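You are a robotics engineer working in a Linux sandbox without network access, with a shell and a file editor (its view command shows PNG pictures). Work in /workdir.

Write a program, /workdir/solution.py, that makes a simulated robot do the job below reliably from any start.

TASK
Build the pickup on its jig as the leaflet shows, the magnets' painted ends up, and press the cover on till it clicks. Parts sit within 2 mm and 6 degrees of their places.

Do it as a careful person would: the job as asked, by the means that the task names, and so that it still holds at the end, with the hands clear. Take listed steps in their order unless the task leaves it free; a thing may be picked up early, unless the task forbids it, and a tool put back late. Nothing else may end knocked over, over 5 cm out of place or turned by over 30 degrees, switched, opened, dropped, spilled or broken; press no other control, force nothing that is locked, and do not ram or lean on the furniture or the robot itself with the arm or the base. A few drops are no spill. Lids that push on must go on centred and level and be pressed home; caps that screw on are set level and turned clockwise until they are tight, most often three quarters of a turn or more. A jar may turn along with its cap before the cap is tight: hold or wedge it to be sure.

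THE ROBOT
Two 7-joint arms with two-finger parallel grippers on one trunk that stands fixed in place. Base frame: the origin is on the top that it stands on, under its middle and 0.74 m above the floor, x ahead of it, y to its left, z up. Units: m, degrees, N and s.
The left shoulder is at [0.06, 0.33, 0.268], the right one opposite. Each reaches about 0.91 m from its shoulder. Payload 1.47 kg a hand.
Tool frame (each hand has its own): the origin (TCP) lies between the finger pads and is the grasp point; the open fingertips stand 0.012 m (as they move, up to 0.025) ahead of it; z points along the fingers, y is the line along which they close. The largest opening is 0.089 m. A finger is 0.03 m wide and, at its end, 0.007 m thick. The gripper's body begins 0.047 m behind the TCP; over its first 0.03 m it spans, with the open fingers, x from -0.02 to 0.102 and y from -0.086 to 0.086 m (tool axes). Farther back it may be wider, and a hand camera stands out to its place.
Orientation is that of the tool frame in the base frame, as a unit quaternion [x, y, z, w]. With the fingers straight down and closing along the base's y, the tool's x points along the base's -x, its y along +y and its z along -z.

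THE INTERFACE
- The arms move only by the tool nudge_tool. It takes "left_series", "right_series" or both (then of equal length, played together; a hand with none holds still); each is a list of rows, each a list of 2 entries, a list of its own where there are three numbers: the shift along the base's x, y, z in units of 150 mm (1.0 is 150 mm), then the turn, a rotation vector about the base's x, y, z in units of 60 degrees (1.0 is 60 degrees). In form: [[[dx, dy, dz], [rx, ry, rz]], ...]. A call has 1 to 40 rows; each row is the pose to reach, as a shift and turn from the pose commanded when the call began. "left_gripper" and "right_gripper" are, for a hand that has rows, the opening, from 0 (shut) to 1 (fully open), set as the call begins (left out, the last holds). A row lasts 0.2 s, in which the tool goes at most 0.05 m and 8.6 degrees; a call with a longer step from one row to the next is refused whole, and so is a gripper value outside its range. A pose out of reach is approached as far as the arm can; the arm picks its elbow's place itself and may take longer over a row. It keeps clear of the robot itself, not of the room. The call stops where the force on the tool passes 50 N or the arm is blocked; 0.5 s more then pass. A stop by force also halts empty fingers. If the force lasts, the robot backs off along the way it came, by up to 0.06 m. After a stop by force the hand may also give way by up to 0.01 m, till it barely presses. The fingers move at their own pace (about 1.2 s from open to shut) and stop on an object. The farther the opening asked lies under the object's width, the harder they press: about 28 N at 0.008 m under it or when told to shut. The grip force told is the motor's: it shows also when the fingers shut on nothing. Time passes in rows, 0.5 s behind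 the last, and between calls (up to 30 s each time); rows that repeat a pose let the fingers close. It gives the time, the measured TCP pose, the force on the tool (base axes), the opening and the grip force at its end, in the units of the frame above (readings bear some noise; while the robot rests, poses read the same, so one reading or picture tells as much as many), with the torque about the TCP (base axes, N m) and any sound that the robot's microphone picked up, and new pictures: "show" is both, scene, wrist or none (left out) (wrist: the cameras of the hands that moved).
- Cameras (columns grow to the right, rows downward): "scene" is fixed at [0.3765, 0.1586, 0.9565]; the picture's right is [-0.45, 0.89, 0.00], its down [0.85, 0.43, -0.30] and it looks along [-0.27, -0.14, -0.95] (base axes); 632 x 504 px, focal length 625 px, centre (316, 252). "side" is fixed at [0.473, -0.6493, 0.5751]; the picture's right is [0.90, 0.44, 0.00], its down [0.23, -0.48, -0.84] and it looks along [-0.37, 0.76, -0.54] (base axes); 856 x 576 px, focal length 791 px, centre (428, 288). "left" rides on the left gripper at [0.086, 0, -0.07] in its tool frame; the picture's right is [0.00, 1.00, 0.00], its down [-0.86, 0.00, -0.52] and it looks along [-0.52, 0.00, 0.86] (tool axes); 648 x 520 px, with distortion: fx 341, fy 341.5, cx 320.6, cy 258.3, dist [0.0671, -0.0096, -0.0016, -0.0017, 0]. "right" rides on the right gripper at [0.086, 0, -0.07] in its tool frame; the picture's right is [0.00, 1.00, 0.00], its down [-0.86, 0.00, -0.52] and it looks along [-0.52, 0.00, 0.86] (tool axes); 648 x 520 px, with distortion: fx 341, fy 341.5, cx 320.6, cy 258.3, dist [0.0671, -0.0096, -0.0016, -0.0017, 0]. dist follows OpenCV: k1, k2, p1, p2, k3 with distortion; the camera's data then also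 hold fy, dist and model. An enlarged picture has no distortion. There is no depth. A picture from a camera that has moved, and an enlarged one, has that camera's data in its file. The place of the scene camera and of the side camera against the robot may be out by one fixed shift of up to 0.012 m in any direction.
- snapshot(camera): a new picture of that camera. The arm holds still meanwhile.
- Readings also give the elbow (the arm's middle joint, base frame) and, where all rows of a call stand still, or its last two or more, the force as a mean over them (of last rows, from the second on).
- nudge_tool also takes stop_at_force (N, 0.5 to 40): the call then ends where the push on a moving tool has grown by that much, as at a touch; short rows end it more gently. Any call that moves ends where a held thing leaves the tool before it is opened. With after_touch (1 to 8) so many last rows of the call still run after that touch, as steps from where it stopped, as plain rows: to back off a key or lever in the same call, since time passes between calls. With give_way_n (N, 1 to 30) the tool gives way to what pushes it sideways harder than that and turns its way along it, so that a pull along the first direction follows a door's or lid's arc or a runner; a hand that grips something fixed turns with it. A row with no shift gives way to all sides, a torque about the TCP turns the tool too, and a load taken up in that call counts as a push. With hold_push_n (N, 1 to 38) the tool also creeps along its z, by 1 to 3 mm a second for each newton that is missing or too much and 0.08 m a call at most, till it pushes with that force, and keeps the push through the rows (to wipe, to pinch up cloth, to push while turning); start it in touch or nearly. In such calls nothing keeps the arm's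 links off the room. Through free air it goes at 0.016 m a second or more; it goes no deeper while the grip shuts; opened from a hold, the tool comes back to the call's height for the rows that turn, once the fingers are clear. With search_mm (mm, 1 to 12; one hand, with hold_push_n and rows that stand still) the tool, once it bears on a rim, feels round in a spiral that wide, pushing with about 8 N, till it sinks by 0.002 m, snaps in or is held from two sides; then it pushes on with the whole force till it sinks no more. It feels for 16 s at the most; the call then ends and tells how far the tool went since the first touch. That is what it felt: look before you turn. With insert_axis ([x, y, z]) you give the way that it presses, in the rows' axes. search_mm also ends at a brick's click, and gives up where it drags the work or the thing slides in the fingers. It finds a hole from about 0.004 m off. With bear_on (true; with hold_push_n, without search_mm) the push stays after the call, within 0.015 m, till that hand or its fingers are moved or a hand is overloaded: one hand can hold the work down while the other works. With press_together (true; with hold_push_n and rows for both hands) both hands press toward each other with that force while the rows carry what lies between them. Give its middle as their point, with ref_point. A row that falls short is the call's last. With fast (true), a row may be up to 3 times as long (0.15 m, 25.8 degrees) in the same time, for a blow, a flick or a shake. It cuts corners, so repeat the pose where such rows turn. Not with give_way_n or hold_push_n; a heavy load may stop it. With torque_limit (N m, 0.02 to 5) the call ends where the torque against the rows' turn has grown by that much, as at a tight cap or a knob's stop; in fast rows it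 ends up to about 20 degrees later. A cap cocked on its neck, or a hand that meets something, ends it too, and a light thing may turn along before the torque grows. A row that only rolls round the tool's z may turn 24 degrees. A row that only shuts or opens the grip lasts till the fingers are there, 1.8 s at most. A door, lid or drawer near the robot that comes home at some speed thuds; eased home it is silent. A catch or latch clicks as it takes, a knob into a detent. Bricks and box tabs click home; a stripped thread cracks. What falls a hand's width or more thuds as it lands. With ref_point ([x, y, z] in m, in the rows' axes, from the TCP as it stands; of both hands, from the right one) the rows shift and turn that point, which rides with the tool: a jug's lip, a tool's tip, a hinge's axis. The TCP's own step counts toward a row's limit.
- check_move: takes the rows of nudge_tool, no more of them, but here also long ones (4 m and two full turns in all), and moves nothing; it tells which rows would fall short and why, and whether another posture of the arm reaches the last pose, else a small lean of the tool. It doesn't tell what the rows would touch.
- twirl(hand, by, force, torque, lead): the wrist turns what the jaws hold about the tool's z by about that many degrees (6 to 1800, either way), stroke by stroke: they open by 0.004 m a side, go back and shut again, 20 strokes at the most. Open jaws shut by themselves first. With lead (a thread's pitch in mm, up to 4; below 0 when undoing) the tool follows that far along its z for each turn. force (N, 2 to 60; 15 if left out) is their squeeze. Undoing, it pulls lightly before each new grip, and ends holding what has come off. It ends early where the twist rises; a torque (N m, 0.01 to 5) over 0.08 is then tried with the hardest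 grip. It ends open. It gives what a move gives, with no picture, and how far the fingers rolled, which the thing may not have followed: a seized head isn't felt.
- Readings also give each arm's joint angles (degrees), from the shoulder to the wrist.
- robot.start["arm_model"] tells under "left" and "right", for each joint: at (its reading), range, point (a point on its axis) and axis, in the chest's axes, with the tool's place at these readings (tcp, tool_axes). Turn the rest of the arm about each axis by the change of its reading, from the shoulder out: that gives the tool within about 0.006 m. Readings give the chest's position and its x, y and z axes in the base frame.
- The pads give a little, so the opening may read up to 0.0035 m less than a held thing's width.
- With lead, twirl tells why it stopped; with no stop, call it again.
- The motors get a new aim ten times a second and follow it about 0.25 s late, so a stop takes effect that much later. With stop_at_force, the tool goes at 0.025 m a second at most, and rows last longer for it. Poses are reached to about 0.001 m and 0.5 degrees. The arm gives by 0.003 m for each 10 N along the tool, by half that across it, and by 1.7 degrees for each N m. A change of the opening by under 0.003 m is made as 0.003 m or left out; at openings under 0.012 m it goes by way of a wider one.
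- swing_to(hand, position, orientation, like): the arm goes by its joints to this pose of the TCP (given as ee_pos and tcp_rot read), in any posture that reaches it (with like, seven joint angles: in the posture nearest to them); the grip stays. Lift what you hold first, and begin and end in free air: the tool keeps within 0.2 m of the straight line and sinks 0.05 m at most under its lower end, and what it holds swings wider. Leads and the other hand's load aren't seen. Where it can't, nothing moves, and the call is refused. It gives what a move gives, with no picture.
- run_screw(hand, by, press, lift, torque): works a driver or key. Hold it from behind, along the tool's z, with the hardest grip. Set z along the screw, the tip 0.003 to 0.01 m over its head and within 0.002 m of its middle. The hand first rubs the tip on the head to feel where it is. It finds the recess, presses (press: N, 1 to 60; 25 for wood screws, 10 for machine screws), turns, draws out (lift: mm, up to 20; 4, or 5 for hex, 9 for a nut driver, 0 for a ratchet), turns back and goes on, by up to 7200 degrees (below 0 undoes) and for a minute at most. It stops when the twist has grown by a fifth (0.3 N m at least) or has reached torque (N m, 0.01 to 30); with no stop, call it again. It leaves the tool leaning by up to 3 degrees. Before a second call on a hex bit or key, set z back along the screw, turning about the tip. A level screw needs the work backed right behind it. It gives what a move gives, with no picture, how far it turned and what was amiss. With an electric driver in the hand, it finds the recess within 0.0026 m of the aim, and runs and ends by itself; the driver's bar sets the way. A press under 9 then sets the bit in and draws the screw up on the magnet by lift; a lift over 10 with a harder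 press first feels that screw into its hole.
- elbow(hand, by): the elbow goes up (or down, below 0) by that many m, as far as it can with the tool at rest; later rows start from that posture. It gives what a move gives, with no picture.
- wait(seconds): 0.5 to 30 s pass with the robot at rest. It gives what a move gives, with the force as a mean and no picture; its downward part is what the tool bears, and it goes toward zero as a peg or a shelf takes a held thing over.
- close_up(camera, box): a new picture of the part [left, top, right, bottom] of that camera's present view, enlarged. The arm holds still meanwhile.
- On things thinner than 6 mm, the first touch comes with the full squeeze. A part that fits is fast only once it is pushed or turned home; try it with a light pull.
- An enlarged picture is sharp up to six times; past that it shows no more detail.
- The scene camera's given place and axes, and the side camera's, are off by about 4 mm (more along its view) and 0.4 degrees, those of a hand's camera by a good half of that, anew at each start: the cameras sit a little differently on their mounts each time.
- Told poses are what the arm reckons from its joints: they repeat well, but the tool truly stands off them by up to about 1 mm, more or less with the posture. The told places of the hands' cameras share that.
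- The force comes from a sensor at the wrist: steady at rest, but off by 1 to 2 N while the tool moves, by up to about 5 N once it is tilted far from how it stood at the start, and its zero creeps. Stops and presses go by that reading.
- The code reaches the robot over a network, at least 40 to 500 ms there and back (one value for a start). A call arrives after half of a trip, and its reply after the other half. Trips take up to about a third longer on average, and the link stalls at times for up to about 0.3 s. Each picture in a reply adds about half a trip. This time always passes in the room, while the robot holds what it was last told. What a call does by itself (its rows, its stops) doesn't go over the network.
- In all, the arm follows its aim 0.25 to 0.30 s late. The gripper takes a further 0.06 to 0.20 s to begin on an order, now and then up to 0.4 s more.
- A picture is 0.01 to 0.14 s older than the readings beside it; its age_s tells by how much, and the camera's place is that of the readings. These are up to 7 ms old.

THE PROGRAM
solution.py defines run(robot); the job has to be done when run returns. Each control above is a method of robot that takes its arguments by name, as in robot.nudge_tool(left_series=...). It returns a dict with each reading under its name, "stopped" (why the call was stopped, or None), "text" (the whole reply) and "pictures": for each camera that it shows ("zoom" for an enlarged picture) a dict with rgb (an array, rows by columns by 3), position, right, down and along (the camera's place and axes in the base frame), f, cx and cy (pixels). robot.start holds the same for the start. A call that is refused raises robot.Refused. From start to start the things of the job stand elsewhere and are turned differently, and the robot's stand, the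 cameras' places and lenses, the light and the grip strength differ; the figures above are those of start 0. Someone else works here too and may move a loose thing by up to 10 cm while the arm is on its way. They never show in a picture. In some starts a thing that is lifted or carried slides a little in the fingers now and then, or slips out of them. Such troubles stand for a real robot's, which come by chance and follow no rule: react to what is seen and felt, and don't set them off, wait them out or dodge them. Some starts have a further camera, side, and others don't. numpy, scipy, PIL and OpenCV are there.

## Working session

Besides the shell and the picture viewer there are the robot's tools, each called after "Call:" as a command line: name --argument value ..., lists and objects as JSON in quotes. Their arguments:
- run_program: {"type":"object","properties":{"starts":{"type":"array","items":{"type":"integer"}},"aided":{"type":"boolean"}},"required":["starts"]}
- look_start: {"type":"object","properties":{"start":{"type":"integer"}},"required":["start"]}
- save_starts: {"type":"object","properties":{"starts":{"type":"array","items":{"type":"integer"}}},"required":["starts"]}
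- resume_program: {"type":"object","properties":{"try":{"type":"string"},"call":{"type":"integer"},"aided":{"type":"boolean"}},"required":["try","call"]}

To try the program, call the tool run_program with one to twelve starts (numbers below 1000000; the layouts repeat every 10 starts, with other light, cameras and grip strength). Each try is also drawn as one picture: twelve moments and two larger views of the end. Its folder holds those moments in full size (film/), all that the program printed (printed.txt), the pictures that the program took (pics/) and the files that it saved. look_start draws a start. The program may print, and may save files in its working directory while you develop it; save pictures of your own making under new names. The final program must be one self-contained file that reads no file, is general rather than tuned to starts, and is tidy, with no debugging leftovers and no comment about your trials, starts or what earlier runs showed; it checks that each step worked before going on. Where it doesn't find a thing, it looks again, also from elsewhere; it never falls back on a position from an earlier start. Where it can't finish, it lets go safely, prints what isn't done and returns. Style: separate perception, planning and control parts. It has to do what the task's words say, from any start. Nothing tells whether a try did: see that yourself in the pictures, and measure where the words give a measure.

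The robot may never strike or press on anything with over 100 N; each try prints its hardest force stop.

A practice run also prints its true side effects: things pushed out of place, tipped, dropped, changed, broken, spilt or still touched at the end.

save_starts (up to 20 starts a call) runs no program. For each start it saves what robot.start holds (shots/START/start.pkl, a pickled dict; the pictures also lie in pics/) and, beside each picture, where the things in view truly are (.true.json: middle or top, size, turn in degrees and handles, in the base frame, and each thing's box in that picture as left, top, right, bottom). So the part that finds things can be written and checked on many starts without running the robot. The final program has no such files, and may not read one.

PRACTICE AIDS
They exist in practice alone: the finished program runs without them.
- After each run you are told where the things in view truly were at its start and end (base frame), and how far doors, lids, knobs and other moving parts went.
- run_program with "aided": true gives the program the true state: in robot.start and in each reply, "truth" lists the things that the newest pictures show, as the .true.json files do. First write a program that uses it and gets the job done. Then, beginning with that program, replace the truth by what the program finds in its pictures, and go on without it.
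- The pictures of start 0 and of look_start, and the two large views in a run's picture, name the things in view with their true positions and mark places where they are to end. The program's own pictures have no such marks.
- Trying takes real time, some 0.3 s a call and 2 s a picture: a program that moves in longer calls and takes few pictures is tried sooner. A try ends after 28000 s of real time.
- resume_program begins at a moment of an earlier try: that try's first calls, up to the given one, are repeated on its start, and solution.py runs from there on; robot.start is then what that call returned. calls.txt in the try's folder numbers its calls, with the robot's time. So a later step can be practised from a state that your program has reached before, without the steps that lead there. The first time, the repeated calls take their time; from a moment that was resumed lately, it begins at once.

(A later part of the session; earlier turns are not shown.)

```bash
cd /workdir; cat src/c_see3.py src/d_arm.py src/f_control.py
```

```text
# ======================================================================================
# Perception: what is known to be on the table
# ======================================================================================

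class Bench:
    """The things that stand or lie about, and the steps that are built on the jig."""

    def __init__(self):
        self.things, self.built = [], []

    def all(self, *shapes):
        return [thing for thing in self.things if thing.shape in shapes]

    def one(self, shape):
        return best_of(self.all(shape))

    def knows(self, *shapes):
        return all(any(thing.support > 0 for thing in self.all(shape)) for shape in shapes)

    def swap(self, old, new):
        self.things = [thing for thing in self.things if thing not in old] + new

    def seated(self, step):
        return Thing(step.shape, self.one(JIG).pose @ step.seat)

    def assembly(self):
        return [self.seated(step) for step in self.built] if self.all(JIG) else []

    def solids(self, *without):
        return solids_of(thing for thing in self.things + self.assembly() if thing not in without)

    def solids_near(self, thing):
        return [solid for solid in self.solids(thing) if solid.distance(thing.middle) < 80]

    def wanted(self):
        """The shapes of the parts that are still to be built, one for each."""
        return [step.shape for step in STEPS if step not in self.built]

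    def locate(self, shape, view):
        """Looks all over a view for a fixture or a larger part. The jig keeps its front once that is known."""
        if shape in PARTS:
            return find_part(shape, view)
        return find_fixture(shape, view, heading(self.one(JIG).pose[:3, 0]) if shape is JIG and self.built else None)

    def search(self, view):
        for shape in FIXTURES + tuple(shape for shape in PARTS if shape in self.wanted()):
            found = self.locate(shape, view)
            if found.merit > 0.55 and not found.lies:
                self.swap(self.all(shape), [best_of(self.all(shape) + [found])])

    def review(self, view):
        """Brings the things that a view shows up to date."""
        for thing in self.all(*FIXTURES) + self.all(*PARTS):
            if view.frames(thing.corners).mean() > 0.3:
                found = refit(thing, view, self.solids_near(thing), 0.0 if thing.shape in FIXTURES else None)
                if found.support < 0.6:
                    found = best_of([found, self.locate(thing.shape, view)])
                if found.merit > 0.55 and not found.lies:
                    self.swap([thing], [grounded(found, view, self.all(*FIXTURES))])
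        found = [find_magnet(shape, spot, [view], self.all(*FIXTURES)) for shape in MAGNETS for spot in self.spots(shape, view)]
        found = [magnet for magnet in found if magnet and magnet.support > 0.3]
        stale = [magnet for magnet in self.all(*MAGNETS) if self.should_show(magnet, view)
                 or any(np.linalg.norm(magnet.cap - new.cap) < 10 for new in found if new.shape is magnet.shape)]
        self.swap(stale, found)

    def spots(self, shape, view):
        """The dots of a magnet's paint in a view, but for those that are printed or belong to the pickup."""
        blinds = solids_of(self.all(LEAFLET) + [part for part in self.assembly() if part.shape in MAGNETS])
        return [spot for spot in cap_spots(shape, view)
                if not any(solid.hides(view.at_height(spot, 0)[None], view.eye, 3.0)[0] for solid in blinds)]

    def should_show(self, magnet, view):
        around = magnet.cap + np.c_[circle(12, corners=8), np.zeros(8)]
        return view.shows(around, self.solids_near(magnet)).all()

    def measure(self, thing, views):
        """A thing as a close view and some wider ones show it; None if they don't."""
        if thing.shape in MAGNETS:
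            spots = [spot for spot in self.spots(thing.shape, views[0])
                     if np.linalg.norm(views[0].at_height(spot, thing.cap[2]) - thing.cap) < 8]
            found = best_of(filter(None, (find_magnet(thing.shape, spot, views, self.all(*FIXTURES)) for spot in spots)))
        else:
            found = fit(thing, views, LOOSE, 2.0)
        return found if found and found.support > 0.45 else None

    def nearest(self, shape, point, within):
        near = [thing for thing in self.all(shape) if np.linalg.norm(thing.middle - point) < within]
        return min(near, key=lambda thing: np.linalg.norm(thing.middle - point), default=None)

    def base(self):
        """The thing by which the assembly is best sighted, and its pose in the jig's frame."""
        return (self.seated(STEPS[1]), STEPS[1].seat) if STEPS[1] in self.built else (self.one(JIG), np.eye(4))

    def sight_assembly(self, view, others, surely):
        """Takes the jig's pose from a near view; if it is known surely, it is only trimmed. Tells whether it was seen."""
        base, seat = self.base()
        others = others + solids_of(part for part in self.assembly() if part.shape is not base.shape)
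        if surely:
            found = fit(base, [view], (1, 1, 1, 0.1, 0.1, 0.5), 1.2, others)
        else:
            found = refit(base, view, others, seat[2, 3])
        jig = self.one(JIG)
        seen = found.support > 0.5
        self.swap([jig], [replace(found, shape=JIG, pose=found.pose @ inverse(seat)) if seen else replace(jig, support=0.0)])
        return seen

    def lift_of(self, step, view):
        """How far a part stands above its seat; None if the view doesn't show it there."""
        seated = self.seated(step)
        others = solids_of(part for part in self.assembly() if step.shape is not COVER or part.shape in MAGNETS)
        found = max((fit(Thing(step.shape, raised(seated.pose, lift)), [view], (0.3, 0.3, 3, 2, 2, 0.5), 1.2, others)
                     for lift in np.arange(0, step.caught + 2, 2.0)), key=lambda part: part.support)
        return float(gap(seated.pose, found.pose)[2]) if found.support > 0.5 else None


# ======================================================================================
# Planning: the robot's shape and reach
# ======================================================================================

def beads(start, end, radius, spacing=28.0):
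    """Spheres (x, y, z, radius) strung from one point to another."""
    count = int(np.ceil(np.linalg.norm(np.subtract(end, start)) / spacing)) + 1
    return np.c_[np.linspace(start, end, count), np.full(count, float(radius))]


@cache
def hand_spheres(opening):
    """The gripper without its fingertips, with the camera, in the tool frame."""
    w = opening / 2
    parts = [beads((0, 0, -150), (0, 0, -120), 40), beads((40, 0, -112), (88, 0, -82), 11, 15),
             beads((99, -4, -78), (99, 4, -78), 21), beads((-42, -13, -107), (-42, 13, -107), 17),
             beads((-42, -13, -92), (-42, 13, -92), 17)]
    for s in (-1, 1):
        parts += [beads((0, 20 * s, -110), (0, 26 * s, -72), 31),
                  beads((0, 48 * s, -66), (0, (w + 24) * s, tip_reach(opening) - 58), 17, 18),
                  beads((0, (w + 9) * s, tip_reach(opening) - 42), (0, (w + 4) * s, tip_reach(opening) - 28), 12, 14)]
    return np.vstack(parts)


LOAD_SPHERE = np.array([0.0, 0, 10, 45])
KEEP_OFF = np.array([[0.0, 0, 0, 52], [0, 0, -53, 74]])  # the room that the robot's control wants round a hand


class Arm:
    """Kinematics of one arm. Postures are arrays of seven joint angles, singly or in stacks."""

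    UPPER = np.array([52.5, 0.0, 293.0])
    FORE = np.array([-77.5, 0.0, 342.5])
    WRIST_TO_TCP = np.array([-76.0, 0.0, 246.8])
    FLIP = np.diag([-1.0, -1.0, 1.0])
    LINKS = ((0, (0, 0, -240), (0, 0, -20), 46), (1, (0, -5, 0), (0, 30, 0), 51),
             (2, (0, 62, 0), (0, 62, 107), 47), (2, (0, 40, 122), (0, 0, 132), 46), (2, (0, 0, 160), (0, 0, 200), 45),
             (3, (15, 0, 230), (52, 0, 293), 46), (4, (0, -55, 0), (-62, -50, 89), 43),
             (4, (-77, -25, 115), (-77, 0, 190), 42), (5, (0, 20, -125), (0, 55, -75), 40),
             (5, (0, 55, -50), (0, 55, 0), 38), (6, (0, 0, 0), (-76, 0, 0), 42), (6, (-76, 0, 25), (-76, 0, 80), 41))

    def __init__(self, start, hand):
        model = start["arm_model"][hand]
        chest = np.array(start["chest axes"]).T
        self.shoulder = 1000 * (chest @ model["point"][0] + start["chest position"])
        self.side = float(np.sign(model["axis"][0][2]))
        self.signs = np.array([self.side, 1.0] * 3 + [self.side])
        self.limits = np.array(model["range"])
        strings = [(link, beads(a, b, r) * [1, self.side, 1, 1]) for link, a, b, r in self.LINKS]
        self.link_of = np.concatenate([np.full(len(s), link) for link, s in strings])
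        self.link_spheres = np.vstack([s for _, s in strings])

    def frames(self, postures):
        """Rotations and origins of the foot, the six links and the tool."""
        q = np.atleast_2d(postures) * self.signs
        R = [np.tile(np.eye(3), (len(q), 1, 1))]
        for i, axis in enumerate("zyzyzyz"):
            R.append(R[-1] @ spin(axis, q[:, i]))
        R[7] = R[7] @ self.FLIP
        shoulder = np.tile(self.shoulder, (len(q), 1))
        elbow = shoulder + R[3] @ self.UPPER
        wrist = elbow + R[4] @ self.FORE
        origins = [shoulder] * 4 + [elbow, wrist, wrist, wrist + R[6] @ self.WRIST_TO_TCP]
        return np.stack(R, 1), np.stack(origins, 1)

    def tool(self, posture):
        R, origins = self.frames(posture)
        return rigid(origins[0, 7], R[0, 7])

    def on_tool(self, postures, points):
        R, origins = self.frames(postures)
        return origins[:, 7, None] + points @ R[:, 7].transpose(0, 2, 1)

    def spheres(self, postures, opening, loaded=False):
        """Centres, radii and link numbers of the spheres that enclose the arm, the hand (7) and, if asked, its load."""
        hand = np.vstack([hand_spheres(opening)] + [LOAD_SPHERE] * loaded)
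        local = np.vstack([self.link_spheres, hand])
        link = np.r_[self.link_of, np.full(len(hand), 7)]
        R, origins = self.frames(postures)
        return origins[:, link] + np.einsum("nsij,sj->nsi", R[:, link], local[:, :3]), local[:, 3], link

    def margin(self, postures):
        """How far the nearest joint is from the end of its range."""
        return np.minimum(postures - self.limits[:, 0], self.limits[:, 1] - postures).min(-1)

    def postures(self, T, step=4.0):
        """All postures within range that reach a tool pose, for evenly spaced angles of the last joint."""
        q7 = np.arange(self.limits[6, 0] + 1, self.limits[6, 1], step)
        R6 = T[:3, :3] @ self.FLIP @ spin("z", -q7)
        reach = T[:3, 3] - R6 @ self.WRIST_TO_TCP - self.shoulder
        a, b = np.linalg.norm(self.UPPER), np.linalg.norm(self.FORE)
        cosine = ((reach ** 2).sum(1) - a * a - b * b) / (2 * a * b)
        q4 = angle_between(self.UPPER, self.FORE) + np.degrees(np.arccos(np.clip(cosine, -1, 1)))
        in_forearm = spin("y", -q4) @ self.UPPER + self.FORE
        pitch_axis = R6[:, :, 1]
        across = reach - (reach * pitch_axis).sum(1, keepdims=True) * pitch_axis
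        share = in_forearm[:, 2] / np.maximum(np.linalg.norm(across, axis=1), 1e-9)
        ok = (np.abs(cosine) < 1) & (np.abs(share) < 1)
        found = []
        for wrist_way, shoulder_way in itertools.product((1, -1), repeat=2):
            rest = wrist_way * np.sqrt(np.maximum(1 - share ** 2, 0))
            z = share[:, None] * unit(across) + rest[:, None] * np.cross(pitch_axis, unit(across))
            x = unit((reach - in_forearm[:, 2:] * z) * np.sign(in_forearm[:, :1]))
            R4 = np.stack([x, np.cross(z, x), z], 2)
            S, W, s = R4 @ spin("y", -q4), R4.transpose(0, 2, 1) @ R6, shoulder_way
            angles = np.degrees([np.arctan2(s * S[:, 1, 2], s * S[:, 0, 2]), s * np.arccos(np.clip(S[:, 2, 2], -1, 1)),
                                 np.arctan2(s * S[:, 2, 1], -s * S[:, 2, 0]), np.radians(q4),
                                 np.arctan2(-W[:, 0, 1], W[:, 1, 1]), np.arctan2(-W[:, 2, 0], W[:, 2, 2]),
                                 np.radians(q7)])
            found.append(angles.T[ok] * self.signs)
        found = np.vstack(found)
        return found[self.margin(found) > 0]

    def follow(self, posture, T):
        """The posture that the arm drifts into on a straight move to a tool pose, or None if it cannot."""
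        q = np.array(posture, float)
        for _ in range(60):
            R, origins = (a[0] for a in self.frames(q))
            error = gap(rigid(origins[7], R[7]), T)
            size = max(np.linalg.norm(error[:3]) / 15, np.linalg.norm(error[3:]) / 6)
            if size < 0.01:
                return q
            axes = np.array([R[i + 1][:, 1 if i % 2 else 2] for i in range(7)]) * self.signs[:, None]
            J = np.vstack([np.radians(np.cross(axes, origins[7] - origins[1:])).T, axes.T])
            q = q + J.T @ np.linalg.solve(J @ J.T + 1e-3 * np.eye(6), error / max(size, 1))
            if self.margin(q) < 0:
                return None
        return None


# ======================================================================================
# Control: the arms and their cameras
# ======================================================================================

class Hands:
    """The two arms, driven by poses. Keeps the latest readings and the poses last commanded."""

    FULL_OPENING = 88.9

    def __init__(self, robot):
        self.robot, self.readings = robot, dict(robot.start)
        self.aims = {hand: self.tool(hand) for hand in HANDS}
        self.clicks = 0

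    def call(self, control, **arguments):
        try:
            reply = getattr(self.robot, control)(**arguments)
        except self.robot.Refused as refusal:
            raise Refusal(f"the robot refused a move: {refusal}") from refusal
        self.readings.update(reply)
        self.clicks += any(line.startswith("heard") and ("snap" in line or "click" in line) for line in reply["text"].splitlines())
        return reply

    def tool(self, hand):
        R = Rotation.from_quat(self.readings[hand + "_tcp_rot"]).as_matrix()
        return rigid(1000 * np.array(self.readings[hand + "_ee_pos"]), R)

    def posture(self, hand):
        return np.array(self.readings[hand + "_joint angles"], float)

    def postures(self):
        return {hand: self.posture(hand) for hand in HANDS}

    def opening(self, hand):
        return 1000 * self.readings[hand + "_grip_width"]

    def nudge(self, hand, pose, step, opening=None, **feel):
        """Plays the rows of a straight move to a pose; feel holds nudge_tool's arguments for touching and pushing."""
        way = gap(self.aims[hand], pose)
        count = int(np.ceil(max(np.linalg.norm(way[:3]) / step, np.linalg.norm(way[3:]) / 6, 1)))
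        rows = np.linspace(0, way / np.repeat([150, 60], 3), min(count, 40) + 1)[1:]
        arguments = {hand + "_series": rows.reshape(-1, 2, 3).tolist()}
        if opening is not None:
            arguments[hand + "_gripper"] = min(opening / self.FULL_OPENING, 1.0)
        reply = self.call("nudge_tool", **arguments, **feel)
        arrived = not reply["stopped"] and np.linalg.norm(gap(pose, self.tool(hand))[:3]) < 3
        self.aims[hand] = pose if arrived else self.tool(hand)
        return reply

    def move(self, hand, pose, opening=None, step=25.0):
        """Moves straight through free air."""
        for _ in range(2):
            reply = self.nudge(hand, pose, step, opening)
            if reply["stopped"]:
                raise Trouble(reply["stopped"])
            if self.aims[hand] is pose:
                return
        raise Trouble(f"the {hand} hand fell short of its pose")

    def set_opening(self, hand, opening):
        self.nudge(hand, self.aims[hand], 1.0, opening)

    def feel_towards(self, hand, pose, force):
        """Moves slowly to a pose, or till the push has grown by a force."""
        start = self.aims[hand]
        reply = self.nudge(hand, pose, 2.0, stop_at_force=force)
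        if "row's line" in (reply["stopped"] or ""):
            way = unit(gap(start, pose)[:3])
            self.aims[hand] = shifted(start, way * (gap(start, self.tool(hand))[:3] @ way))
        return reply

    def feel_for_hole(self, hand, force, width):
        """Presses down and feels round in a spiral till the held thing sinks in."""
        self.nudge(hand, self.aims[hand], 1.0, hold_push_n=force, search_mm=width, insert_axis=[0, 0, -1])
        self.aims[hand] = self.tool(hand)

    def line_up(self, hand, pose, shifts, point=np.eye(4)):
        """Nears a pose by way of some shifts from it, trimming off how far a point of the tool stays beside its way.

        Gives the pose to command in order to reach the one wanted.
        """
        aim = pose @ point
        for shift in shifts:
            self.move(hand, shifted(aim, shift) @ inverse(point), step=12.0)
            error = gap(self.tool(hand) @ point, shifted(pose @ point, shift))
            error[:3] -= unit(shift) * (unit(shift) @ error[:3])
            trim = twist(0.7 * error)
            aim = rigid(aim[:3, 3] + trim[:3, 3], trim[:3, :3] @ aim[:3, :3])
        return aim @ inverse(point)

    def swing(self, hand, pose, posture):
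        """Goes by the joints to a pose."""
        reply = self.call("swing_to", hand=hand, position=(pose[:3, 3] / 1000).tolist(), like=posture.tolist(),
                          orientation=Rotation.from_matrix(pose[:3, :3]).as_quat().tolist())
        self.aims[hand] = self.tool(hand) if reply["stopped"] else pose
        if reply["stopped"]:
            raise Trouble(reply["stopped"])


class Eyes:
    """The cameras on the hands."""

    def __init__(self, hands):
        self.hands = hands
        self.lenses = hands.robot.start["pictures"]
        self.mounts = {hand: inverse(hands.tool(hand)) @ camera_pose(self.lenses[hand]) for hand in HANDS}
        self.trued = set()

    def box(self, hand, points):
        """The part of a hand camera's picture that frames some points."""
        lens = self.lenses[hand]
        size = np.array(lens["rgb"].shape[1::-1])
        p = carried(inverse(self.hands.tool(hand) @ self.mounts[hand]), points)
        pixels = np.clip([lens["cx"], lens["cy"]] + lens["f"] * p[:, :2] / np.maximum(p[:, 2:], 1), 0, size)
        half = size / 2 * max((np.ptp(pixels, axis=0) / size).max(), 1 / 6)
        middle = np.clip((pixels.min(0) + pixels.max(0)) / 2, half, size - half)
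        return [int(round(v)) for v in np.r_[middle - half, middle + half]]

    def view(self, hand, points):
        """An enlarged view of some points."""
        picture = self.hands.call("close_up", camera=hand, box=self.box(hand, points))["pictures"]["zoom"]
        tool = self.hands.tool(hand)
        fingers = Thing(finger_shape(self.hands.opening(hand)), tool)
        return View(picture, tool @ self.mounts[hand], fingers.solids + TRUNK)

    def view_round(self, hand, centre, radius):
        return self.view(hand, centre + np.c_[circle(radius), np.zeros(16)])

    def true_up(self, hand):
        """Measures, once, how a camera sits on its empty hand."""
        if hand not in self.trued:
            self.hands.set_opening(hand, 40)
            tool = self.hands.tool(hand)
            view = self.view(hand, carried(tool, [(18, -42, 28), (18, 42, 28), (-16, -42, -12), (-16, 42, -12)]))
            view.blinds = []
            mount = true_mount(view, tool, self.hands.opening(hand))
            if mount is not None:
                self.mounts[hand] = mount
                self.trued.add(hand)
```

```bash
cd /workdir; cat src/e_plan.py
```

```text
# ======================================================================================
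# Planning: which hand takes a thing, how, in which posture and by which way
# ======================================================================================

TRUNK = [Solid(circle(46), 0, 92), Solid(rectangle(186, 50, x=-22), 92, 112),
         Solid(circle(20), 0, 700, rigid((-15, 0, 110), spin("y", -14)))]
# What the cameras don't look at stays out of bounds: the room beyond the bench, and the neighbours' places.
OUT_OF_BOUNDS = [Solid(rectangle(400, 3000, x=x), 0, 2000) for x in (-460, 810)]
OUT_OF_BOUNDS += [Solid(rectangle(3000, 800, y=y), 0, 300) for y in (-1060, 1060)]
OUT_OF_BOUNDS += [Solid(rectangle(3000, 400, y=y), 0, 2000) for y in (-1080, 1080)]
UNSEEN_ROWS = [Solid(rectangle(600, 3000, x=x), 0, 280) for x in (-400, 620)]  # where tall things may stand
PARKED = np.array([90.0, -30, 0, 40, 0, 110, 0])
DETOUR_COST = 1000.0  # of a grasp that only serves to set a part down somewhere else
CARRY_FLOOR = 56.0  # no part of a travelling hand or its load comes lower


def back_row(jig, leaflet):
    """Whatever may stand along the back of the table, beside and behind the leaflet or, if none was seen, all along."""
    if not leaflet:
        return [Solid(rectangle(3000, 600, y=465), 0, 300, jig.pose)]
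    middle = carried(inverse(jig.pose), leaflet.pose[:3, 3])[0]
    return [Solid(rectangle(length, 600, middle + x, 300 + y), 0, 300, jig.pose)
            for length, x, y in ((1500, -950, 230), (400, 0, 330), (1500, 950, 230))]


def other_hand(hand):
    return HANDS[1 - HANDS.index(hand)]


@cache
def finger_points(width, opening):
    """Points that fill the room that the fingertips take up as they close from an opening to a width."""
    across = np.linspace(width / 2, opening / 2 + 7, 4)
    blades = list(itertools.product(np.linspace(-15, 15, 11), across, (0, -6, -12, -19, -26)))
    bosses = list(itertools.product((-8, -3, 3, 8), [opening / 2 + 13], (-8, -14, -20, -26)))
    points = np.array(blades + bosses) + [0, 0, tip_reach(width)]
    return np.vstack([points, points * [1, -1, 1]])


def shortfall(value, wanted):
    return np.maximum(wanted - value, 0)


def spheres_apart(centres, radii, other_centres, other_radii):
    """The least gap between two sets of spheres, for each of a stack."""
    squares = ((centres ** 2).sum(2)[:, :, None] + (other_centres ** 2).sum(2)[:, None]
               - 2 * centres @ other_centres.transpose(0, 2, 1))
    return (np.sqrt(np.maximum(squares, 0)) - radii[:, None] - other_radii).min((1, 2))


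def between(start, goal, step):
    """Postures on the straight way from one to another."""
    return np.linspace(start, goal, int(np.abs(goal - start).max() / step) + 2)


@dataclass(eq=False)
class Option:
    """A pose in which a hand could do a piece of work, and the shift that takes it clear of the work."""
    hand: str
    tool: np.ndarray
    cost: float
    jaws: tuple = (40.0, 40.0)  # the openings between which the fingers move there
    way_out: tuple = (0, 0, 0)
    thing: Thing = None
    grasp: Grasp = None
    posture: np.ndarray = None  # the arm's, while it hovers above

    @property
    def close(self):
        return shifted(self.tool, self.way_out)

    @property
    def hover(self):
        return hovering(self.close)


def viewpoints(centre, distance, yaws, mounts):
    """Options for looking at a point past the fingers, the more nearly from above the better."""
    options = []
    for hand, yaw, lean in itertools.product(HANDS, yaws, (-16, -34, 2, -48)):
        R = fingers_down(yaw, lean)
        eye = centre - distance * R @ spin("y", -16) @ UP
        options.append(Option(hand, rigid(eye - R @ mounts[hand][:3, 3], R), 1.5 * abs(lean + 16)))
    return options


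def hovering(tool):
    """The pose above a tool pose at which the hand is free to travel."""
    spheres = np.vstack([hand_spheres(40.0), LOAD_SPHERE])
    return raised(tool, max(CARRY_FLOOR + 10 - (carried(tool, spheres[:, :3])[:, 2] - spheres[:, 3]).min(), 0))


class Planner:
    """Ranks poses and postures by their distance from the robot itself, its limits and the room, and finds ways."""

    def __init__(self, start):
        self.arms = {hand: Arm(start, hand) for hand in HANDS}
        self.columns = [Solid(circle(46, *arm.shoulder[:2], corners=32), 0, arm.shoulder[2] + 46) for arm in self.arms.values()]
        self.chance = np.random.default_rng(0)
        self.shunned = []  # options that came to nothing

    def keep_off(self, centres):
        """How far the hand's keep-off spheres are from the arms' columns."""
        return np.min([(column.distance(centres) - KEEP_OFF[:, 3]).min(-1) for column in self.columns], 0)

    def hand_cost(self, tool, jaws, room):
        """The cost of a tool pose's nearness to things; infinite if the hand would touch one."""
        tips, spheres = carried(tool, finger_points(*jaws)), hand_spheres(jaws[1])
        centres, radii = carried(tool, spheres[:, :3]), spheres[:, 3]
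        keep_off = self.keep_off(carried(tool, KEEP_OFF[:, :3]))
        if keep_off < 0 or tips[:, 2].min() < 0.2:
            return np.inf
        finger_room, hand_room = 99.0, (centres[:, 2] - radii).min()
        for solid in room + TRUNK:
            distance = solid.distance(tool[:3, 3])
            if distance < 70:
                finger_room = min(finger_room, solid.distance(tips).min())
            if distance < 200:
                hand_room = min(hand_room, (solid.distance(centres) - radii).min())
            if finger_room < 0.2 or hand_room < 0:
                return np.inf
        return 1.5 * shortfall(finger_room, 5) ** 2 + 2 * shortfall(hand_room, 15) + 0.4 * shortfall(keep_off, 15) ** 2

    def robot_room(self, hand, centres, radii, link, idle):
        """How near each of a stack of arms comes to itself, to the other arm in the posture idle, and to the trunk."""
        own = np.min([spheres_apart(centres[:, link == k], radii[link == k], centres[:, link <= k - 3], radii[link <= k - 3])
                      for k in (5, 6, 7)], 0)
        centres, radii = centres[:, link >= 3], radii[link >= 3]
        other = spheres_apart(centres, radii, *self.arms[other_hand(hand)].spheres(idle, 40.0)[:2])
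        trunk = np.min([(solid.distance(centres) - radii).min(1) for solid in TRUNK], 0)
        return np.column_stack([own, other, trunk])

    def posture_costs(self, hand, postures, opening, room):
        arm = self.arms[hand]
        centres, radii, link = arm.spheres(postures, opening)
        robot = self.robot_room(hand, centres, radii, link, PARKED).min(1)
        centres, radii = centres[:, (link >= 2) & (link < 7)], radii[(link >= 2) & (link < 7)]
        lowest = (centres[..., 2] - radii).min(1)
        clear = np.min([lowest] + [(solid.distance(centres) - radii).min(1) for solid in room if solid.high > lowest.min() - 50], 0)
        margin, elbow, wrist = arm.margin(postures), postures[:, 3], np.abs(postures[:, 5])
        costs = (0.03 * shortfall(robot, 50) ** 2 + 0.03 * shortfall(clear, 50) ** 2 + 0.1 * shortfall(margin, 25) ** 2
                 + 0.05 * shortfall(elbow, 65) ** 2 + 0.05 * shortfall(wrist, 25) ** 2
                 + 0.04 * np.abs(postures[:, [2, 4]]).sum(1))
        return np.where((robot > 3) & (clear > 8) & (margin > 3) & (elbow > 32), costs, np.inf)

    def ranked(self, options, now, room):
        """Yields the options that the robot can take up, each with a posture, the cheaper ones first.

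        now: the present posture of each arm; a long way from there counts against an option.
        """
        order, unknown = itertools.count(), 16  # what is put on an option's cost till its posture is known
        queue = [(option.cost + unknown, next(order), False, option) for option in options]
        heapq.heapify(queue)
        while queue:
            _, _, is_clear, option = heapq.heappop(queue)
            if option.posture is not None:
                yield from filter(None, [self.confirmed(option, room)])
            elif not is_clear:
                cost = option.cost + self.hand_cost(option.tool, option.jaws, room) + 40 * self.failures_like(option)
                if np.isfinite(cost):
                    heapq.heappush(queue, (cost + unknown, next(order), True, replace(option, cost=cost)))
            else:
                for cost, posture in self.best_postures(option, now[option.hand], room):
                    heapq.heappush(queue, (cost, next(order), True, replace(option, cost=cost, posture=posture)))

    def confirmed(self, option, room):
        """An option with the posture in which the arm hovers above it; None if it can't go straight down from there."""
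        poses = option.tool, option.hover
        postures = [self.arms[option.hand].follow(option.posture, pose) for pose in poses]
        if any(posture is None for posture in postures):
            return None
        cost = (sum(self.hand_cost(pose, option.jaws, room) for pose in poses)
                + self.posture_costs(option.hand, np.array(postures), option.jaws[1], room).sum())
        return replace(option, posture=postures[1]) if np.isfinite(cost) else None

    def failures_like(self, option):
        gaps = [gap(failed.tool, option.tool) for failed in self.shunned if failed.hand == option.hand]
        return sum(np.linalg.norm(way[:3]) < 25 and np.linalg.norm(way[3:]) < 20 for way in gaps)

    def best_postures(self, option, now, room):
        """Yields (cost, posture) for a few unlike postures that reach an option's pose."""
        postures = self.arms[option.hand].postures(option.tool, 6.0)
        if len(postures):
            way = np.abs(postures - now)
            costs = option.cost + 0.015 * way.sum(1) + 12 * (way.max(1) > 35)
            costs += self.posture_costs(option.hand, postures, option.jaws[1], room)
            for _ in range(3):
                best = costs.argmin()
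                if np.isfinite(costs[best]):
                    yield costs[best], postures[best]
                costs[np.abs(postures - postures[best]).max(1) < 40] = np.inf

    def resting_places(self, thing, room):
        """Yields (pose, cost) for places to set a thing down: where it was, and on the bare table near there."""
        x, y, _ = thing.pose[:3, 3]
        level = thing.pose if thing.lies else flat(x, y, 0, heading(thing.pose[:3, 0]))
        level = raised(level, -Thing(thing.shape, level).corners[:, 2].min())
        yield thing.pose, 150
        for distance, direction in itertools.product((30, 50, 75), range(0, 360, 30)):
            pose = shifted(level, distance * level_direction(direction))
            corners = Thing(thing.shape, pose).corners
            free = min(solid.distance(corners).min() - (80 if solid in TRUNK + self.columns else 0)
                       for solid in room + TRUNK + self.columns)
            if free > 3:
                yield pose, distance / 5 + 3 * shortfall(free, 30)

    def leeway(self, hand, postures, opening, room, idle):
        """For each posture: the room to the robot's own parts, to each tall thing, and to the floor of travel."""
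        centres, radii, link = self.arms[hand].spheres(postures, opening, loaded=True)
        moving = link >= 2
        return np.column_stack([self.robot_room(hand, centres, radii, link, idle), self.keep_off(self.arms[hand].on_tool(postures, KEEP_OFF[:, :3])),
                                *[(solid.distance(centres[:, moving]) - radii[moving]).min(1) for solid in room if solid.high > 60],
                                (centres[:, moving, 2] - radii[moving]).min(1) - CARRY_FLOOR])

    def route(self, hand, start, goal, opening, room, idle, berth):
        """Postures that lead from one to another by straight joint moves with a wide berth, or None."""
        ends = self.leeway(hand, np.array([start, goal]), opening, room, idle).min(0)
        wanted = np.minimum(ends - 2, berth * np.r_[25, 100, 35, np.full(len(ends) - 4, 25), 0])

        def clear_share(a, b):
            clear = (self.leeway(hand, between(a, b, 2.5), opening, room, idle) >= wanted).all(1)
            return 1.0 if clear.all() else max(clear.argmin() - 1, 0) / len(clear)

        path = [start, goal] if clear_share(start, goal) == 1 else self.explore(hand, start, goal, clear_share)
        if path is None:
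            return None
        route = [start]
        while len(path) > 1:
            farthest = next(k for k in range(len(path) - 1, 0, -1) if k == 1 or clear_share(path[0], path[k]) == 1)
            route.append(path[farthest])
            path = path[farthest:]
        return [leg for a, b in zip(route, route[1:]) for leg in self.legs(hand, a, b)]

    def explore(self, hand, start, goal, clear_share):
        """Grows a tree of clear moves from either end until the two meet."""
        limits = self.arms[hand].limits + [8, -8]
        trees = [[[start]], [[goal]]]

        def grow(tree, towards):
            branch = min(tree, key=lambda path: np.abs(path[-1] - towards)[:6].sum())
            share = clear_share(branch[-1], towards)
            tree.append(branch + [branch[-1] + share * (towards - branch[-1])])
            return tree[-1], share == 1

        for turn in range(300):
            centre = start + self.chance.random() * (goal - start)
            sample = np.clip(centre + self.chance.normal(0, 20 + turn / 4, 7), *limits.T)
            ours, _ = grow(trees[turn % 2], sample)
            theirs, met = grow(trees[1 - turn % 2], ours[-1])
            if met:
                return (ours + theirs[-2::-1])[::-1 if turn % 2 else 1]
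        return None

    def legs(self, hand, start, goal):
        """A joint move cut into pieces, in each of which the tool keeps near a straight line."""
        for count in range(1, 9):
            postures = np.linspace(start, goal, 2 * count + 1)
            points = self.arms[hand].frames(postures)[1][:, 7]
            bulge = np.linalg.norm(points[1::2] - (points[:-1:2] + points[2::2]) / 2, axis=1)
            if bulge.max() < 60 and np.abs(goal - start)[:6].max() < 90 * count:
                break
        return list(postures[2::2])
```

```bash
cd /workdir; cat src/g_job.py; cat dev_tail.py
```

```text
# ======================================================================================
# The job
# ======================================================================================

@dataclass
class Hold:
    """A part in a hand."""
    pick: Option
    grip: np.ndarray  # the part's pose in the tool frame
    failures: int = 0


class Job:
    STATIONS = [(180, -260), (180, 0), (180, 260), (180, -500), (180, 500), (-100, -150), (-100, 150)]
    ATTEMPTS = 10

    def __init__(self, robot):
        self.hands, self.planner, self.bench = Hands(robot), Planner(robot.start), Bench()
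        self.eyes = Eyes(self.hands)
        self.behind = UNSEEN_ROWS
        self.hold = None
        self.setting = None  # where a hand went to set the present part in, as long as it may be there

    def run(self):
        try:
            for hand in HANDS:
                tool = self.hands.tool(hand)
                self.hands.move(hand, raised(tool, max(380 - tool[2, 3], 0)))
            for step in STEPS:
                self.build(step)
        except Trouble as trouble:
            print(f"Stopped: {trouble}. Not done: {', '.join(step.name for step in STEPS if step not in self.bench.built)}.")
        for tidy in [self.set_aside] + [lambda hand=hand: self.park(hand) for hand in HANDS]:
            try:
                tidy()
            except Trouble as trouble:
                print(f"While clearing away: {trouble}")

    def build(self, step):
        """Takes a step's part, sets it in and sees it home, going on from wherever a trouble leaves things."""
        clicks = self.hands.clicks
        for _ in range(self.ATTEMPTS):
            try:
                if self.hold and self.hold.failures >= 2:
                    self.set_aside()
                if not self.hold and not self.setting:
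                    self.pick(step)
                if self.hold:
                    self.place(step)
                self.see_home(step, clicks)
            except Trouble as trouble:
                print(f"{step.name}: {trouble}")
                if self.hold and self.still_holds():
                    self.hold.failures += 1
                else:
                    self.hold = None
            else:
                self.bench.built.append(step)
                self.planner.shunned, self.setting = [], None
                return
        raise Trouble(f"gave up on the {step.name}")

    # ---------------------------------------------------------------------- getting about

    def room(self, *without):
        return self.bench.solids(*without) + self.behind + OUT_OF_BOUNDS

    def ranked(self, options, *without):
        return self.planner.ranked(options, self.hands.postures(), self.room(*without))

    def rise(self, hand):
        hover = hovering(self.hands.aims[hand])
        if hover[2, 3] > self.hands.aims[hand][2, 3] + 3:
            self.hands.move(hand, hover)

    def swing_round(self, hand, goal):
        """Takes an arm to a posture, by another way if the robot refuses one."""
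        hands = self.hands
        self.rise(hand)
        for berth in (1.0, 1.6, 0.5, 2.4):
            route = self.planner.route(hand, hands.posture(hand), goal, hands.opening(hand), self.room(),
                                       hands.posture(other_hand(hand)), berth)
            if route:
                with suppress(Refusal):
                    for posture in route:
                        hands.swing(hand, self.planner.arms[hand].tool(posture), posture)
                    return
        raise Trouble(f"no clear way for the {hand} arm")

    def park(self, hand):
        if np.abs(self.hands.posture(hand) - PARKED).max() > 20:
            self.swing_round(hand, PARKED)

    def is_at(self, option):
        """Whether a short straight move takes the hand to an option's pose."""
        posture, way = self.hands.posture(option.hand), gap(self.hands.tool(option.hand), option.hover)
        return np.abs(posture - option.posture).max() < 25 and np.linalg.norm(way[:2]) < 25 and np.linalg.norm(way[3:]) < 20

    def go_above(self, option):
        self.park(other_hand(option.hand))
        if not self.is_at(option):
            self.swing_round(option.hand, option.posture)
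        if not (self.hold and self.hold.pick.hand == option.hand):
            self.eyes.true_up(option.hand)

    def hover(self, option, opening=None):
        self.go_above(option)
        self.rise(option.hand)
        self.hands.move(option.hand, option.hover, opening)

    # ---------------------------------------------------------------------- looking

    def look_down_at(self, x, y, length, width):
        centre = np.array([x, y, 0.0])
        for option in self.ranked(viewpoints(centre, 480, (0, 180), self.eyes.mounts)):
            self.go_above(option)
            return self.eyes.view(option.hand, centre + np.c_[rectangle(length, width), np.zeros(4)])
        return None

    def survey(self, *shapes):
        """Looks over the table, and farther afield as long as one of some shapes is missing."""
        bench, views = self.bench, []
        for count, station in enumerate(self.STATIONS):
            if count >= 3 and bench.knows(*shapes):
                break
            view = self.look_down_at(*station, 370, 460)
            if view:
                bench.search(view)
                views.append(view)
            if count >= 2 and bench.all(JIG) and self.behind is UNSEEN_ROWS:
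                self.find_leaflet()
            while count >= 2 and views:
                bench.review(views.pop())
        for shape in shapes:
            if not bench.knows(shape):
                raise Trouble(f"the {shape.name} is nowhere to be seen")

    def find_leaflet(self):
        jig = self.bench.one(JIG).pose
        view = self.look_down_at(*carried(jig, (0, 220, 0))[:2], 260, 600)
        leaflet = view and find_fixture(LEAFLET, view, heading(jig[:3, 0]))
        if leaflet and leaflet.support > 0.45:
            self.bench.swap([], [leaflet])
        self.behind = back_row(self.bench.one(JIG), self.bench.one(LEAFLET))

    # ---------------------------------------------------------------------- picking

    def placings(self, step, hand, grasp, grip, *without):
        seat = self.bench.seated(step).pose
        options = [Option(hand, raised(seat @ flat(0, 0, 0, turn), step.caught) @ inverse(grip), 0.0, grasp.jaws, UP * 22)
                   for turn in step.shape.turns]
        return self.ranked(options, *without)

    def plan_pick(self, step, things):
        """The cheapest way of taking one of some things and setting it in; failing that, of taking one at all."""
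        ways = [self.ranked([Option(hand, tool, g.cost, g.jaws, thing.way_out, thing, g)
                             for tool, g in thing.grasps() for hand in HANDS], thing) for thing in things]
        best, placing_costs = None, {}
        for option in itertools.islice(heapq.merge(*ways, key=lambda option: option.cost), 150):
            if best and option.cost > best.cost - 25:
                break
            key = option.hand, option.grasp
            if key not in placing_costs:
                placing = next(self.placings(step, *key, inverse(option.grasp.tool), option.thing), None)
                placing_costs[key] = placing.cost if placing else DETOUR_COST
            if not best or option.cost + placing_costs[key] < best.cost:
                best = replace(option, cost=option.cost + placing_costs[key])
        return best

    def follow_up(self, option, thing):
        """The same option for its thing as newly seen, if that still serves."""
        if thing.lies != option.thing.lies:
            return None
        tool = min((tool for tool, g in thing.grasps() if g is option.grasp),
                   key=lambda tool: np.linalg.norm(gap(tool, option.tool)[3:]))
        again = replace(option, tool=tool, thing=thing, way_out=thing.way_out)
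        return self.planner.confirmed(again, self.room(thing)) if self.is_at(again) else None

    def look_closer(self, things):
        for thing in things:
            for option in itertools.islice(self.ranked(viewpoints(thing.middle, 230, range(0, 360, 30), self.eyes.mounts)), 1):
                self.go_above(option)
                self.bench.review(self.eyes.view_round(option.hand, thing.middle, 100))

    def approach(self, step):
        """Brings a hand close over a step's part, looking ever more closely; gives the grasp to take."""
        bench, eyes, shape = self.bench, self.eyes, step.shape
        for _ in range(5):
            if not bench.knows(JIG, shape):
                self.survey(JIG, shape)
            option = self.plan_pick(step, bench.all(shape))
            if not option or option.cost > DETOUR_COST:
                self.look_closer(bench.all(shape))
                option = self.plan_pick(step, bench.all(shape))
            if not option:
                bench.swap(bench.all(shape), [])
                raise Trouble("no way of taking it")
            self.planner.shunned.append(option)
            self.hover(option, option.jaws[1])
            wide = eyes.view_round(option.hand, option.thing.middle, 100)
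            bench.review(wide)
            thing = bench.nearest(shape, option.thing.middle, 20)
            option = thing and self.follow_up(option, thing)
            if option:
                self.hands.move(option.hand, option.close)
                measured = bench.measure(thing, [eyes.view_round(option.hand, thing.middle, 52), wide])
                bench.swap([thing], [measured] if measured else [])
                option = measured and self.follow_up(option, measured)
            if option:
                return option
            self.planner.shunned.pop()
        raise Trouble("it could not be made out well enough to take it")

    def pick(self, step):
        option = self.approach(step)
        hands, hand = self.hands, option.hand
        aim = hands.line_up(hand, option.tool, [0.85 * option.way_out])
        hands.feel_towards(hand, raised(aim, -5 * option.thing.lies), 4)
        if gap(option.tool, hands.tool(hand))[:3] @ unit(option.way_out) > 2:
            raise Trouble("the fingers met something on their way down")
        self.hold = Hold(option, inverse(option.grasp.tool))
        hands.set_opening(hand, 0)
        if not self.still_holds():
            width = hands.opening(hand)
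            self.let_go()
            raise Trouble(f"the fingers closed to {width:.1f} mm")
        self.hold.grip[[0, 2], 3] += carried(inverse(hands.tool(hand)), option.tool[:3, 3])[[0, 2]]
        self.bench.swap([option.thing], [])
        hands.move(hand, option.close, step=8.0)

    def still_holds(self):
        return abs(self.hands.opening(self.hold.pick.hand) - self.hold.pick.grasp.width) < 1.2

    def let_go(self):
        """Opens the fingers and draws them out upwards."""
        pick, self.hold = self.hold.pick, None
        self.hands.set_opening(pick.hand, pick.jaws[1])
        self.hands.move(pick.hand, raised(self.hands.aims[pick.hand], 24), step=10.0)

    def set_aside(self):
        """Sets a held part down, if it can where it is easier to take."""
        if not self.hold:
            return
        pick, grip = self.hold.pick, self.hold.grip
        options = [Option(pick.hand, raised(pose, 1) @ inverse(grip), cost, pick.jaws, UP * 22, Thing(pick.thing.shape, pose))
                   for pose, cost in self.planner.resting_places(pick.thing, self.room())]
        option = next(self.ranked(options), pick)
        self.hover(option)
        self.hands.feel_towards(pick.hand, raised(self.hands.line_up(pick.hand, option.tool, [option.way_out]), -5), 4)
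        self.bench.swap([], [option.thing])
        self.setting = None
        self.let_go()

    # ---------------------------------------------------------------------- placing

    def view_assembly(self, hand, step, surely=True):
        """Looks at the assembly and corrects where it is believed to stand."""
        part = Thing(step.shape, self.hands.tool(hand) @ self.hold.grip) if self.hold else self.bench.seated(step)
        view = self.eyes.view(hand, np.vstack([self.bench.base()[0].corners, part.corners]))
        if not self.bench.sight_assembly(view, part.solids, surely):
            raise Trouble("the jig is not where it was")
        return view

    def seating(self, step, seat):
        """The tool pose that puts the held part on a seat with the least turn."""
        tool = self.hands.tool(self.hold.pick.hand)
        return min((seat @ flat(0, 0, 0, turn) @ inverse(self.hold.grip) for turn in step.shape.turns),
                   key=lambda pose: np.linalg.norm(gap(tool, pose)[3:]))

    def sight_held(self, step):
        """Measures the assembly and the held part in one picture; gives the tool pose that seats the part."""
        hand = self.hold.pick.hand
        view, tool = self.view_assembly(hand, step), self.hands.tool(hand)
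        held = find_held(step.shape, tool, self.hold.grip, view)
        if held.support < 0.4 or not self.still_holds():
            raise Trouble("it can't be made out between the fingers")
        self.hold.grip = inverse(tool) @ held.pose
        seat = self.bench.seated(step).pose
        if step.shape in MAGNETS:
            seat = slid(seat, carried(seat, UP * step.mouth), view.eye, step.seat[2, 3] + step.mouth)
        return self.seating(step, seat)

    def aim(self, step):
        """Holds the part just over the assembly till the pictures agree on where it has to go."""
        goal = self.seating(step, self.bench.seated(step).pose)
        clear = max(thing.corners[:, 2].max() for thing in [self.bench.one(JIG)] + self.bench.assembly()) + 7
        for _ in range(3):
            self.hands.move(self.hold.pick.hand, raised(goal, clear - step.seat[2, 3]))
            goal, before = self.sight_held(step), goal
            way = gap(before, goal)
            if np.linalg.norm(way[:3]) < 2.5 and np.linalg.norm(way[3:]) < 2:
                break
        return goal

    def place(self, step):
        hand = self.hold.pick.hand
        if not self.bench.knows(JIG):
            self.survey(JIG)
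        option = next(self.placings(step, hand, self.hold.pick.grasp, self.hold.grip), None)
        if not option:
            self.set_aside()
            raise Trouble("it had to be set down for another grasp")
        self.planner.shunned.append(option)
        self.hover(option)
        self.setting = option
        self.view_assembly(hand, step, surely=False)
        for search in (False, True, True):
            lift = self.insert(step, self.aim(step), search)
            if not self.still_holds():
                raise Trouble("it left the fingers")
            if lift < step.caught + 1:
                self.planner.shunned.pop()
                return self.let_go()
            self.hands.move(hand, raised(self.hands.aims[hand], 6))
        raise Trouble(f"it stays {lift:.1f} mm above its seat")

    def insert(self, step, goal, search):
        """Lowers the held part on to its pins or into its hole by touch; gives the lift at which it stays."""
        hands, hand = self.hands, self.hold.pick.hand
        aim = hands.line_up(hand, goal, [UP * (step.mouth + 6), UP * (step.mouth + 4)], self.hold.grip)
        hands.feel_towards(hand, raised(aim, step.aim), 8 if step.shape is COVER else 4)
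        lift = gap(goal, hands.tool(hand))[2]
        if lift > step.caught + 1 and step.shape in MAGNETS and not search:
            # It stands on the bobbin's top, which tells how far it sticks out of the fingers.
            tool = hands.tool(hand)
            pose, eye = tool @ self.hold.grip, (tool @ self.eyes.mounts[hand])[:3, 3]
            self.hold.grip = inverse(tool) @ slid(pose, pose[:3, 3], eye, pose[2, 3] + step.mouth - lift)
        elif lift > step.caught + 1 and search:
            hands.feel_for_hole(hand, 6, 3)
        return gap(goal, hands.tool(hand))[2]

    def see_home(self, step, clicks):
        """Sees that a part that was let go sits in its place, and presses on it where that is needed."""
        if not self.bench.knows(JIG):
            self.survey(JIG)
        hand = self.setting.hand
        lift = self.bench.lift_of(step, self.view_assembly(hand, step)) if self.is_at(self.setting) else None
        if lift is None:
            self.hover(self.setting, 40)
            lift = self.bench.lift_of(step, self.view_assembly(hand, step, surely=False))
        if lift is not None and step.shape is COVER:
            lift = self.press(step, (26, 32, 38), lambda: self.hands.clicks > clicks)
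        elif lift is not None and lift > 1.5:
            lift = self.press(step, (6,))
        if lift is None or abs(lift) > 2:
            self.setting = None
            raise Trouble("it is not in its place")

    def press(self, step, forces, done=lambda: False):
        """Presses a part down with the fingertips, ever harder till it is done; gives the lift at which it stays."""
        hands, seated = self.hands, self.bench.seated(step)
        opening = 10.0 if step.shape is COVER else 0.0
        top = rigid(UP * (step.shape.height + tip_reach(opening)))
        seat = shifted(seated.pose, UP * (step.seat[2, 3] - seated.pose[2, 3]))
        options = [Option(hand, raised(seat, 1) @ top @ rigid(R=fingers_down(turn)) @ rigid((0, offset, 0)), abs(offset),
                          (opening, opening), UP * 22)
                   for hand in HANDS for turn in {0, 180, *step.shape.turns}
                   for offset in ((0, -4, 4) if step.shape in MAGNETS else (0,))]
        option = next(self.ranked(options), None)
        if not option:
            raise Trouble("no hand can press on it")
        hand = option.hand
        self.go_above(option)
        hands.move(hand, option.close, opening)
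        aim = hands.line_up(hand, option.tool, [UP * 20, UP * 18])
        for force in forces:
            hands.feel_towards(hand, raised(aim, -8 - force / 2), force)
            lift = gap(option.tool, hands.tool(hand))[2] + 1
            hands.move(hand, raised(aim, lift + 4), step=10.0)
            if done():
                break
        hands.move(hand, raised(aim, 24), step=10.0)
        return lift


def run(robot):
    Job(robot).run()


import pickle as _pickle, time as _time, traceback as _tb, functools as _ft
np.set_printoptions(precision=1, suppress=True, linewidth=200)
_LOG = open('log.txt', 'w'); _R = [None]; _SNAP = []
def _log(*a):
    r = _R[0]; print(f'[{len(r.log):3d} {r.t:5.0f}]', *a, file=_LOG, flush=True)
class _Rec:
    def __init__(s, robot):
        s.r, s.start, s.Refused, s.log, s.t0, s.t, s.truth = robot, robot.start, robot.Refused, [], _time.time(), 0, {}
    def __getattr__(s, name):
        def f(**kw):
            try: r = getattr(s.r, name)(**kw)
            except s.r.Refused as e:
                s.log.append((name, kw, 'Refused: ' + str(e))); _log('   REFUSED', name, str(e)[:200]); raise
            s.log.append((name, kw, r)); s.t = r.get('t', s.t)
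            if name == 'close_up':
                s.truth = r.get('truth', []); _log('   picture', kw['camera'])
            else:
                h = kw.get('hand') or ('left' if 'left_series' in kw else 'right')
                extra = [l for l in r['text'].split('\n') if not l.startswith(('left_', 'right_', 'chest', 't:', 'left joints', 'right joints'))]
                q = np.array(r[h + '_joint angles'])
                _log('  ', name[:5], h[0], np.array(r[h + '_ee_pos']) * 1e3, 'w', round(r[h + '_grip_width'] * 1e3, 1), 'F', np.array(r[h + '_force']), q.round().astype(int),
                     ('dq %.0f' % np.abs(q - kw['like']).max()) if 'like' in kw else '', *[f'{k}={v}' for k, v in kw.items() if k in ('stop_at_force', 'search_mm')], ' | '.join(extra)[:170])
            return r
        return f
_NAME = {PLATE: 'copper base plate', BOBBIN: 'wound bobbin', COVER: 'pickup cover', JIG: 'pickup jig', RACK: 'magnet rack', BOARD: 'pickup parts board', RED_MAGNET: 'red-tipped pole magnet', BLUE_MAGNET: 'blue-tipped pole magnet', LEAFLET: 'pickup leaflet'}
def _s(t):
    if isinstance(t, Thing):
        s = f'<{t.shape.name[:6]} {t.pose[:3, 3]} y{heading(t.pose[:3, 0]):.0f} t{t.tilt:.1f} s{t.support:.2f}/{t.sight:.2f}'
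        c = t.middle if t.shape not in (PLATE, BOBBIN) else t.middle - 4 * t.pose[:3, 1]
        cand = [x for x in _R[0].truth if x['name'] == _NAME.get(t.shape) and 'centre' in x]
        if cand and t.shape is not LEAFLET:
            x = min(cand, key=lambda x: np.linalg.norm(np.array(x['centre']) * 1e3 - c)); e = c - np.array(x['centre']) * 1e3
            if np.linalg.norm(e) < 30: s += f" err{e} tt{x.get('tilt')}"
        return s + '>'
    if isinstance(t, Option):
        return f'<opt {t.hand} c{t.cost:.0f} {t.tool[:3, 3]} lean{angle_between(t.tool[:3, 2], -UP):.0f} yaw{heading(t.tool[:3, 0]):.0f} g{t.grasp.cost if t.grasp else 0:.0f} {None if t.posture is None else t.posture.round().astype(int)}>'
    if isinstance(t, Step): return t.name
    if isinstance(t, list): return '[' + ' '.join(_s(x) for x in t) + ']'
    if isinstance(t, np.ndarray): return str(t[:3, 3] if t.shape == (4, 4) else t)
    return str(t)
def _wrap(owner, name, show=lambda a, r: _s(r)):
    f = owner[name] if isinstance(owner, dict) else getattr(owner, name)
    def g(*a, **k):
        t0 = _time.process_time(); r = f(*a, **k); _log(name, show(a, r), f'({_time.process_time() - t0:.1f}s)'); return r
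    owner.__setitem__(name, g) if isinstance(owner, dict) else setattr(owner, name, g)
def _snap(tag, view, things): _SNAP.append((len(_R[0].log), tag, view.pose, [(t.shape.name, t.pose) for t in things if t]))
def _things(a, r): _snap('review', a[1], a[0].things); return '\n      '.join([''] + [_s(t) for t in a[0].things if a[1].frames(t.middle)])
_wrap(Bench, 'review', _things)
_wrap(Bench, 'measure', lambda a, r: (_snap('measure', a[2][0], [r]), _s(r))[1])
_wrap(Bench, 'sight_assembly', lambda a, r: (_snap('jig', a[1], [a[0].one(JIG)] + a[0].assembly()), f'{r} {_s(a[0].one(JIG))}')[1])
_wrap(Bench, 'lift_of')
_wrap(globals(), 'find_held', lambda a, r: (_snap('held', a[3], [r]), f'{_s(r)} moved {gap(a[2], inverse(a[1]) @ r.pose)}')[1])
_wrap(globals(), 'true_mount', lambda a, r: None if r is None else gap(inverse(a[1]) @ a[0].pose, r))
_wrap(Job, 'plan_pick'); _wrap(Job, 'follow_up'); _wrap(Job, 'press'); _wrap(Job, 'insert', lambda a, r: f'search={a[3]} lift {r:.1f}'); _wrap(Job, 'set_aside'); _wrap(Job, 'look_closer'); _wrap(Job, 'find_leaflet', lambda a, r: _s(a[0].bench.all(LEAFLET)))
_wrap(Planner, 'route', lambda a, r: r and len(r)); _wrap(Planner, 'explore', lambda a, r: r and len(r))
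_wrap(Job, 'build', lambda a, r: '=========== done ' + a[1].name)
_print = print
def print(*a, **k):
    if not k: _print(f'[{len(_R[0].log)}]', *a); _log('!!!!', *a)
    else: _print(*a, **k)
_run = run
def run(robot):
    rec = _R[0] = _Rec(robot)
    try: _run(rec)
    except Exception: print(_tb.format_exc())
    print('real', round(_time.time() - rec.t0), 'cpu', round(_time.process_time()), 'sim', rec.t)
    _pickle.dump((robot.start, rec.log), open('rec.pkl', 'wb')); _pickle.dump(_SNAP, open('snap.pkl', 'wb'))
```

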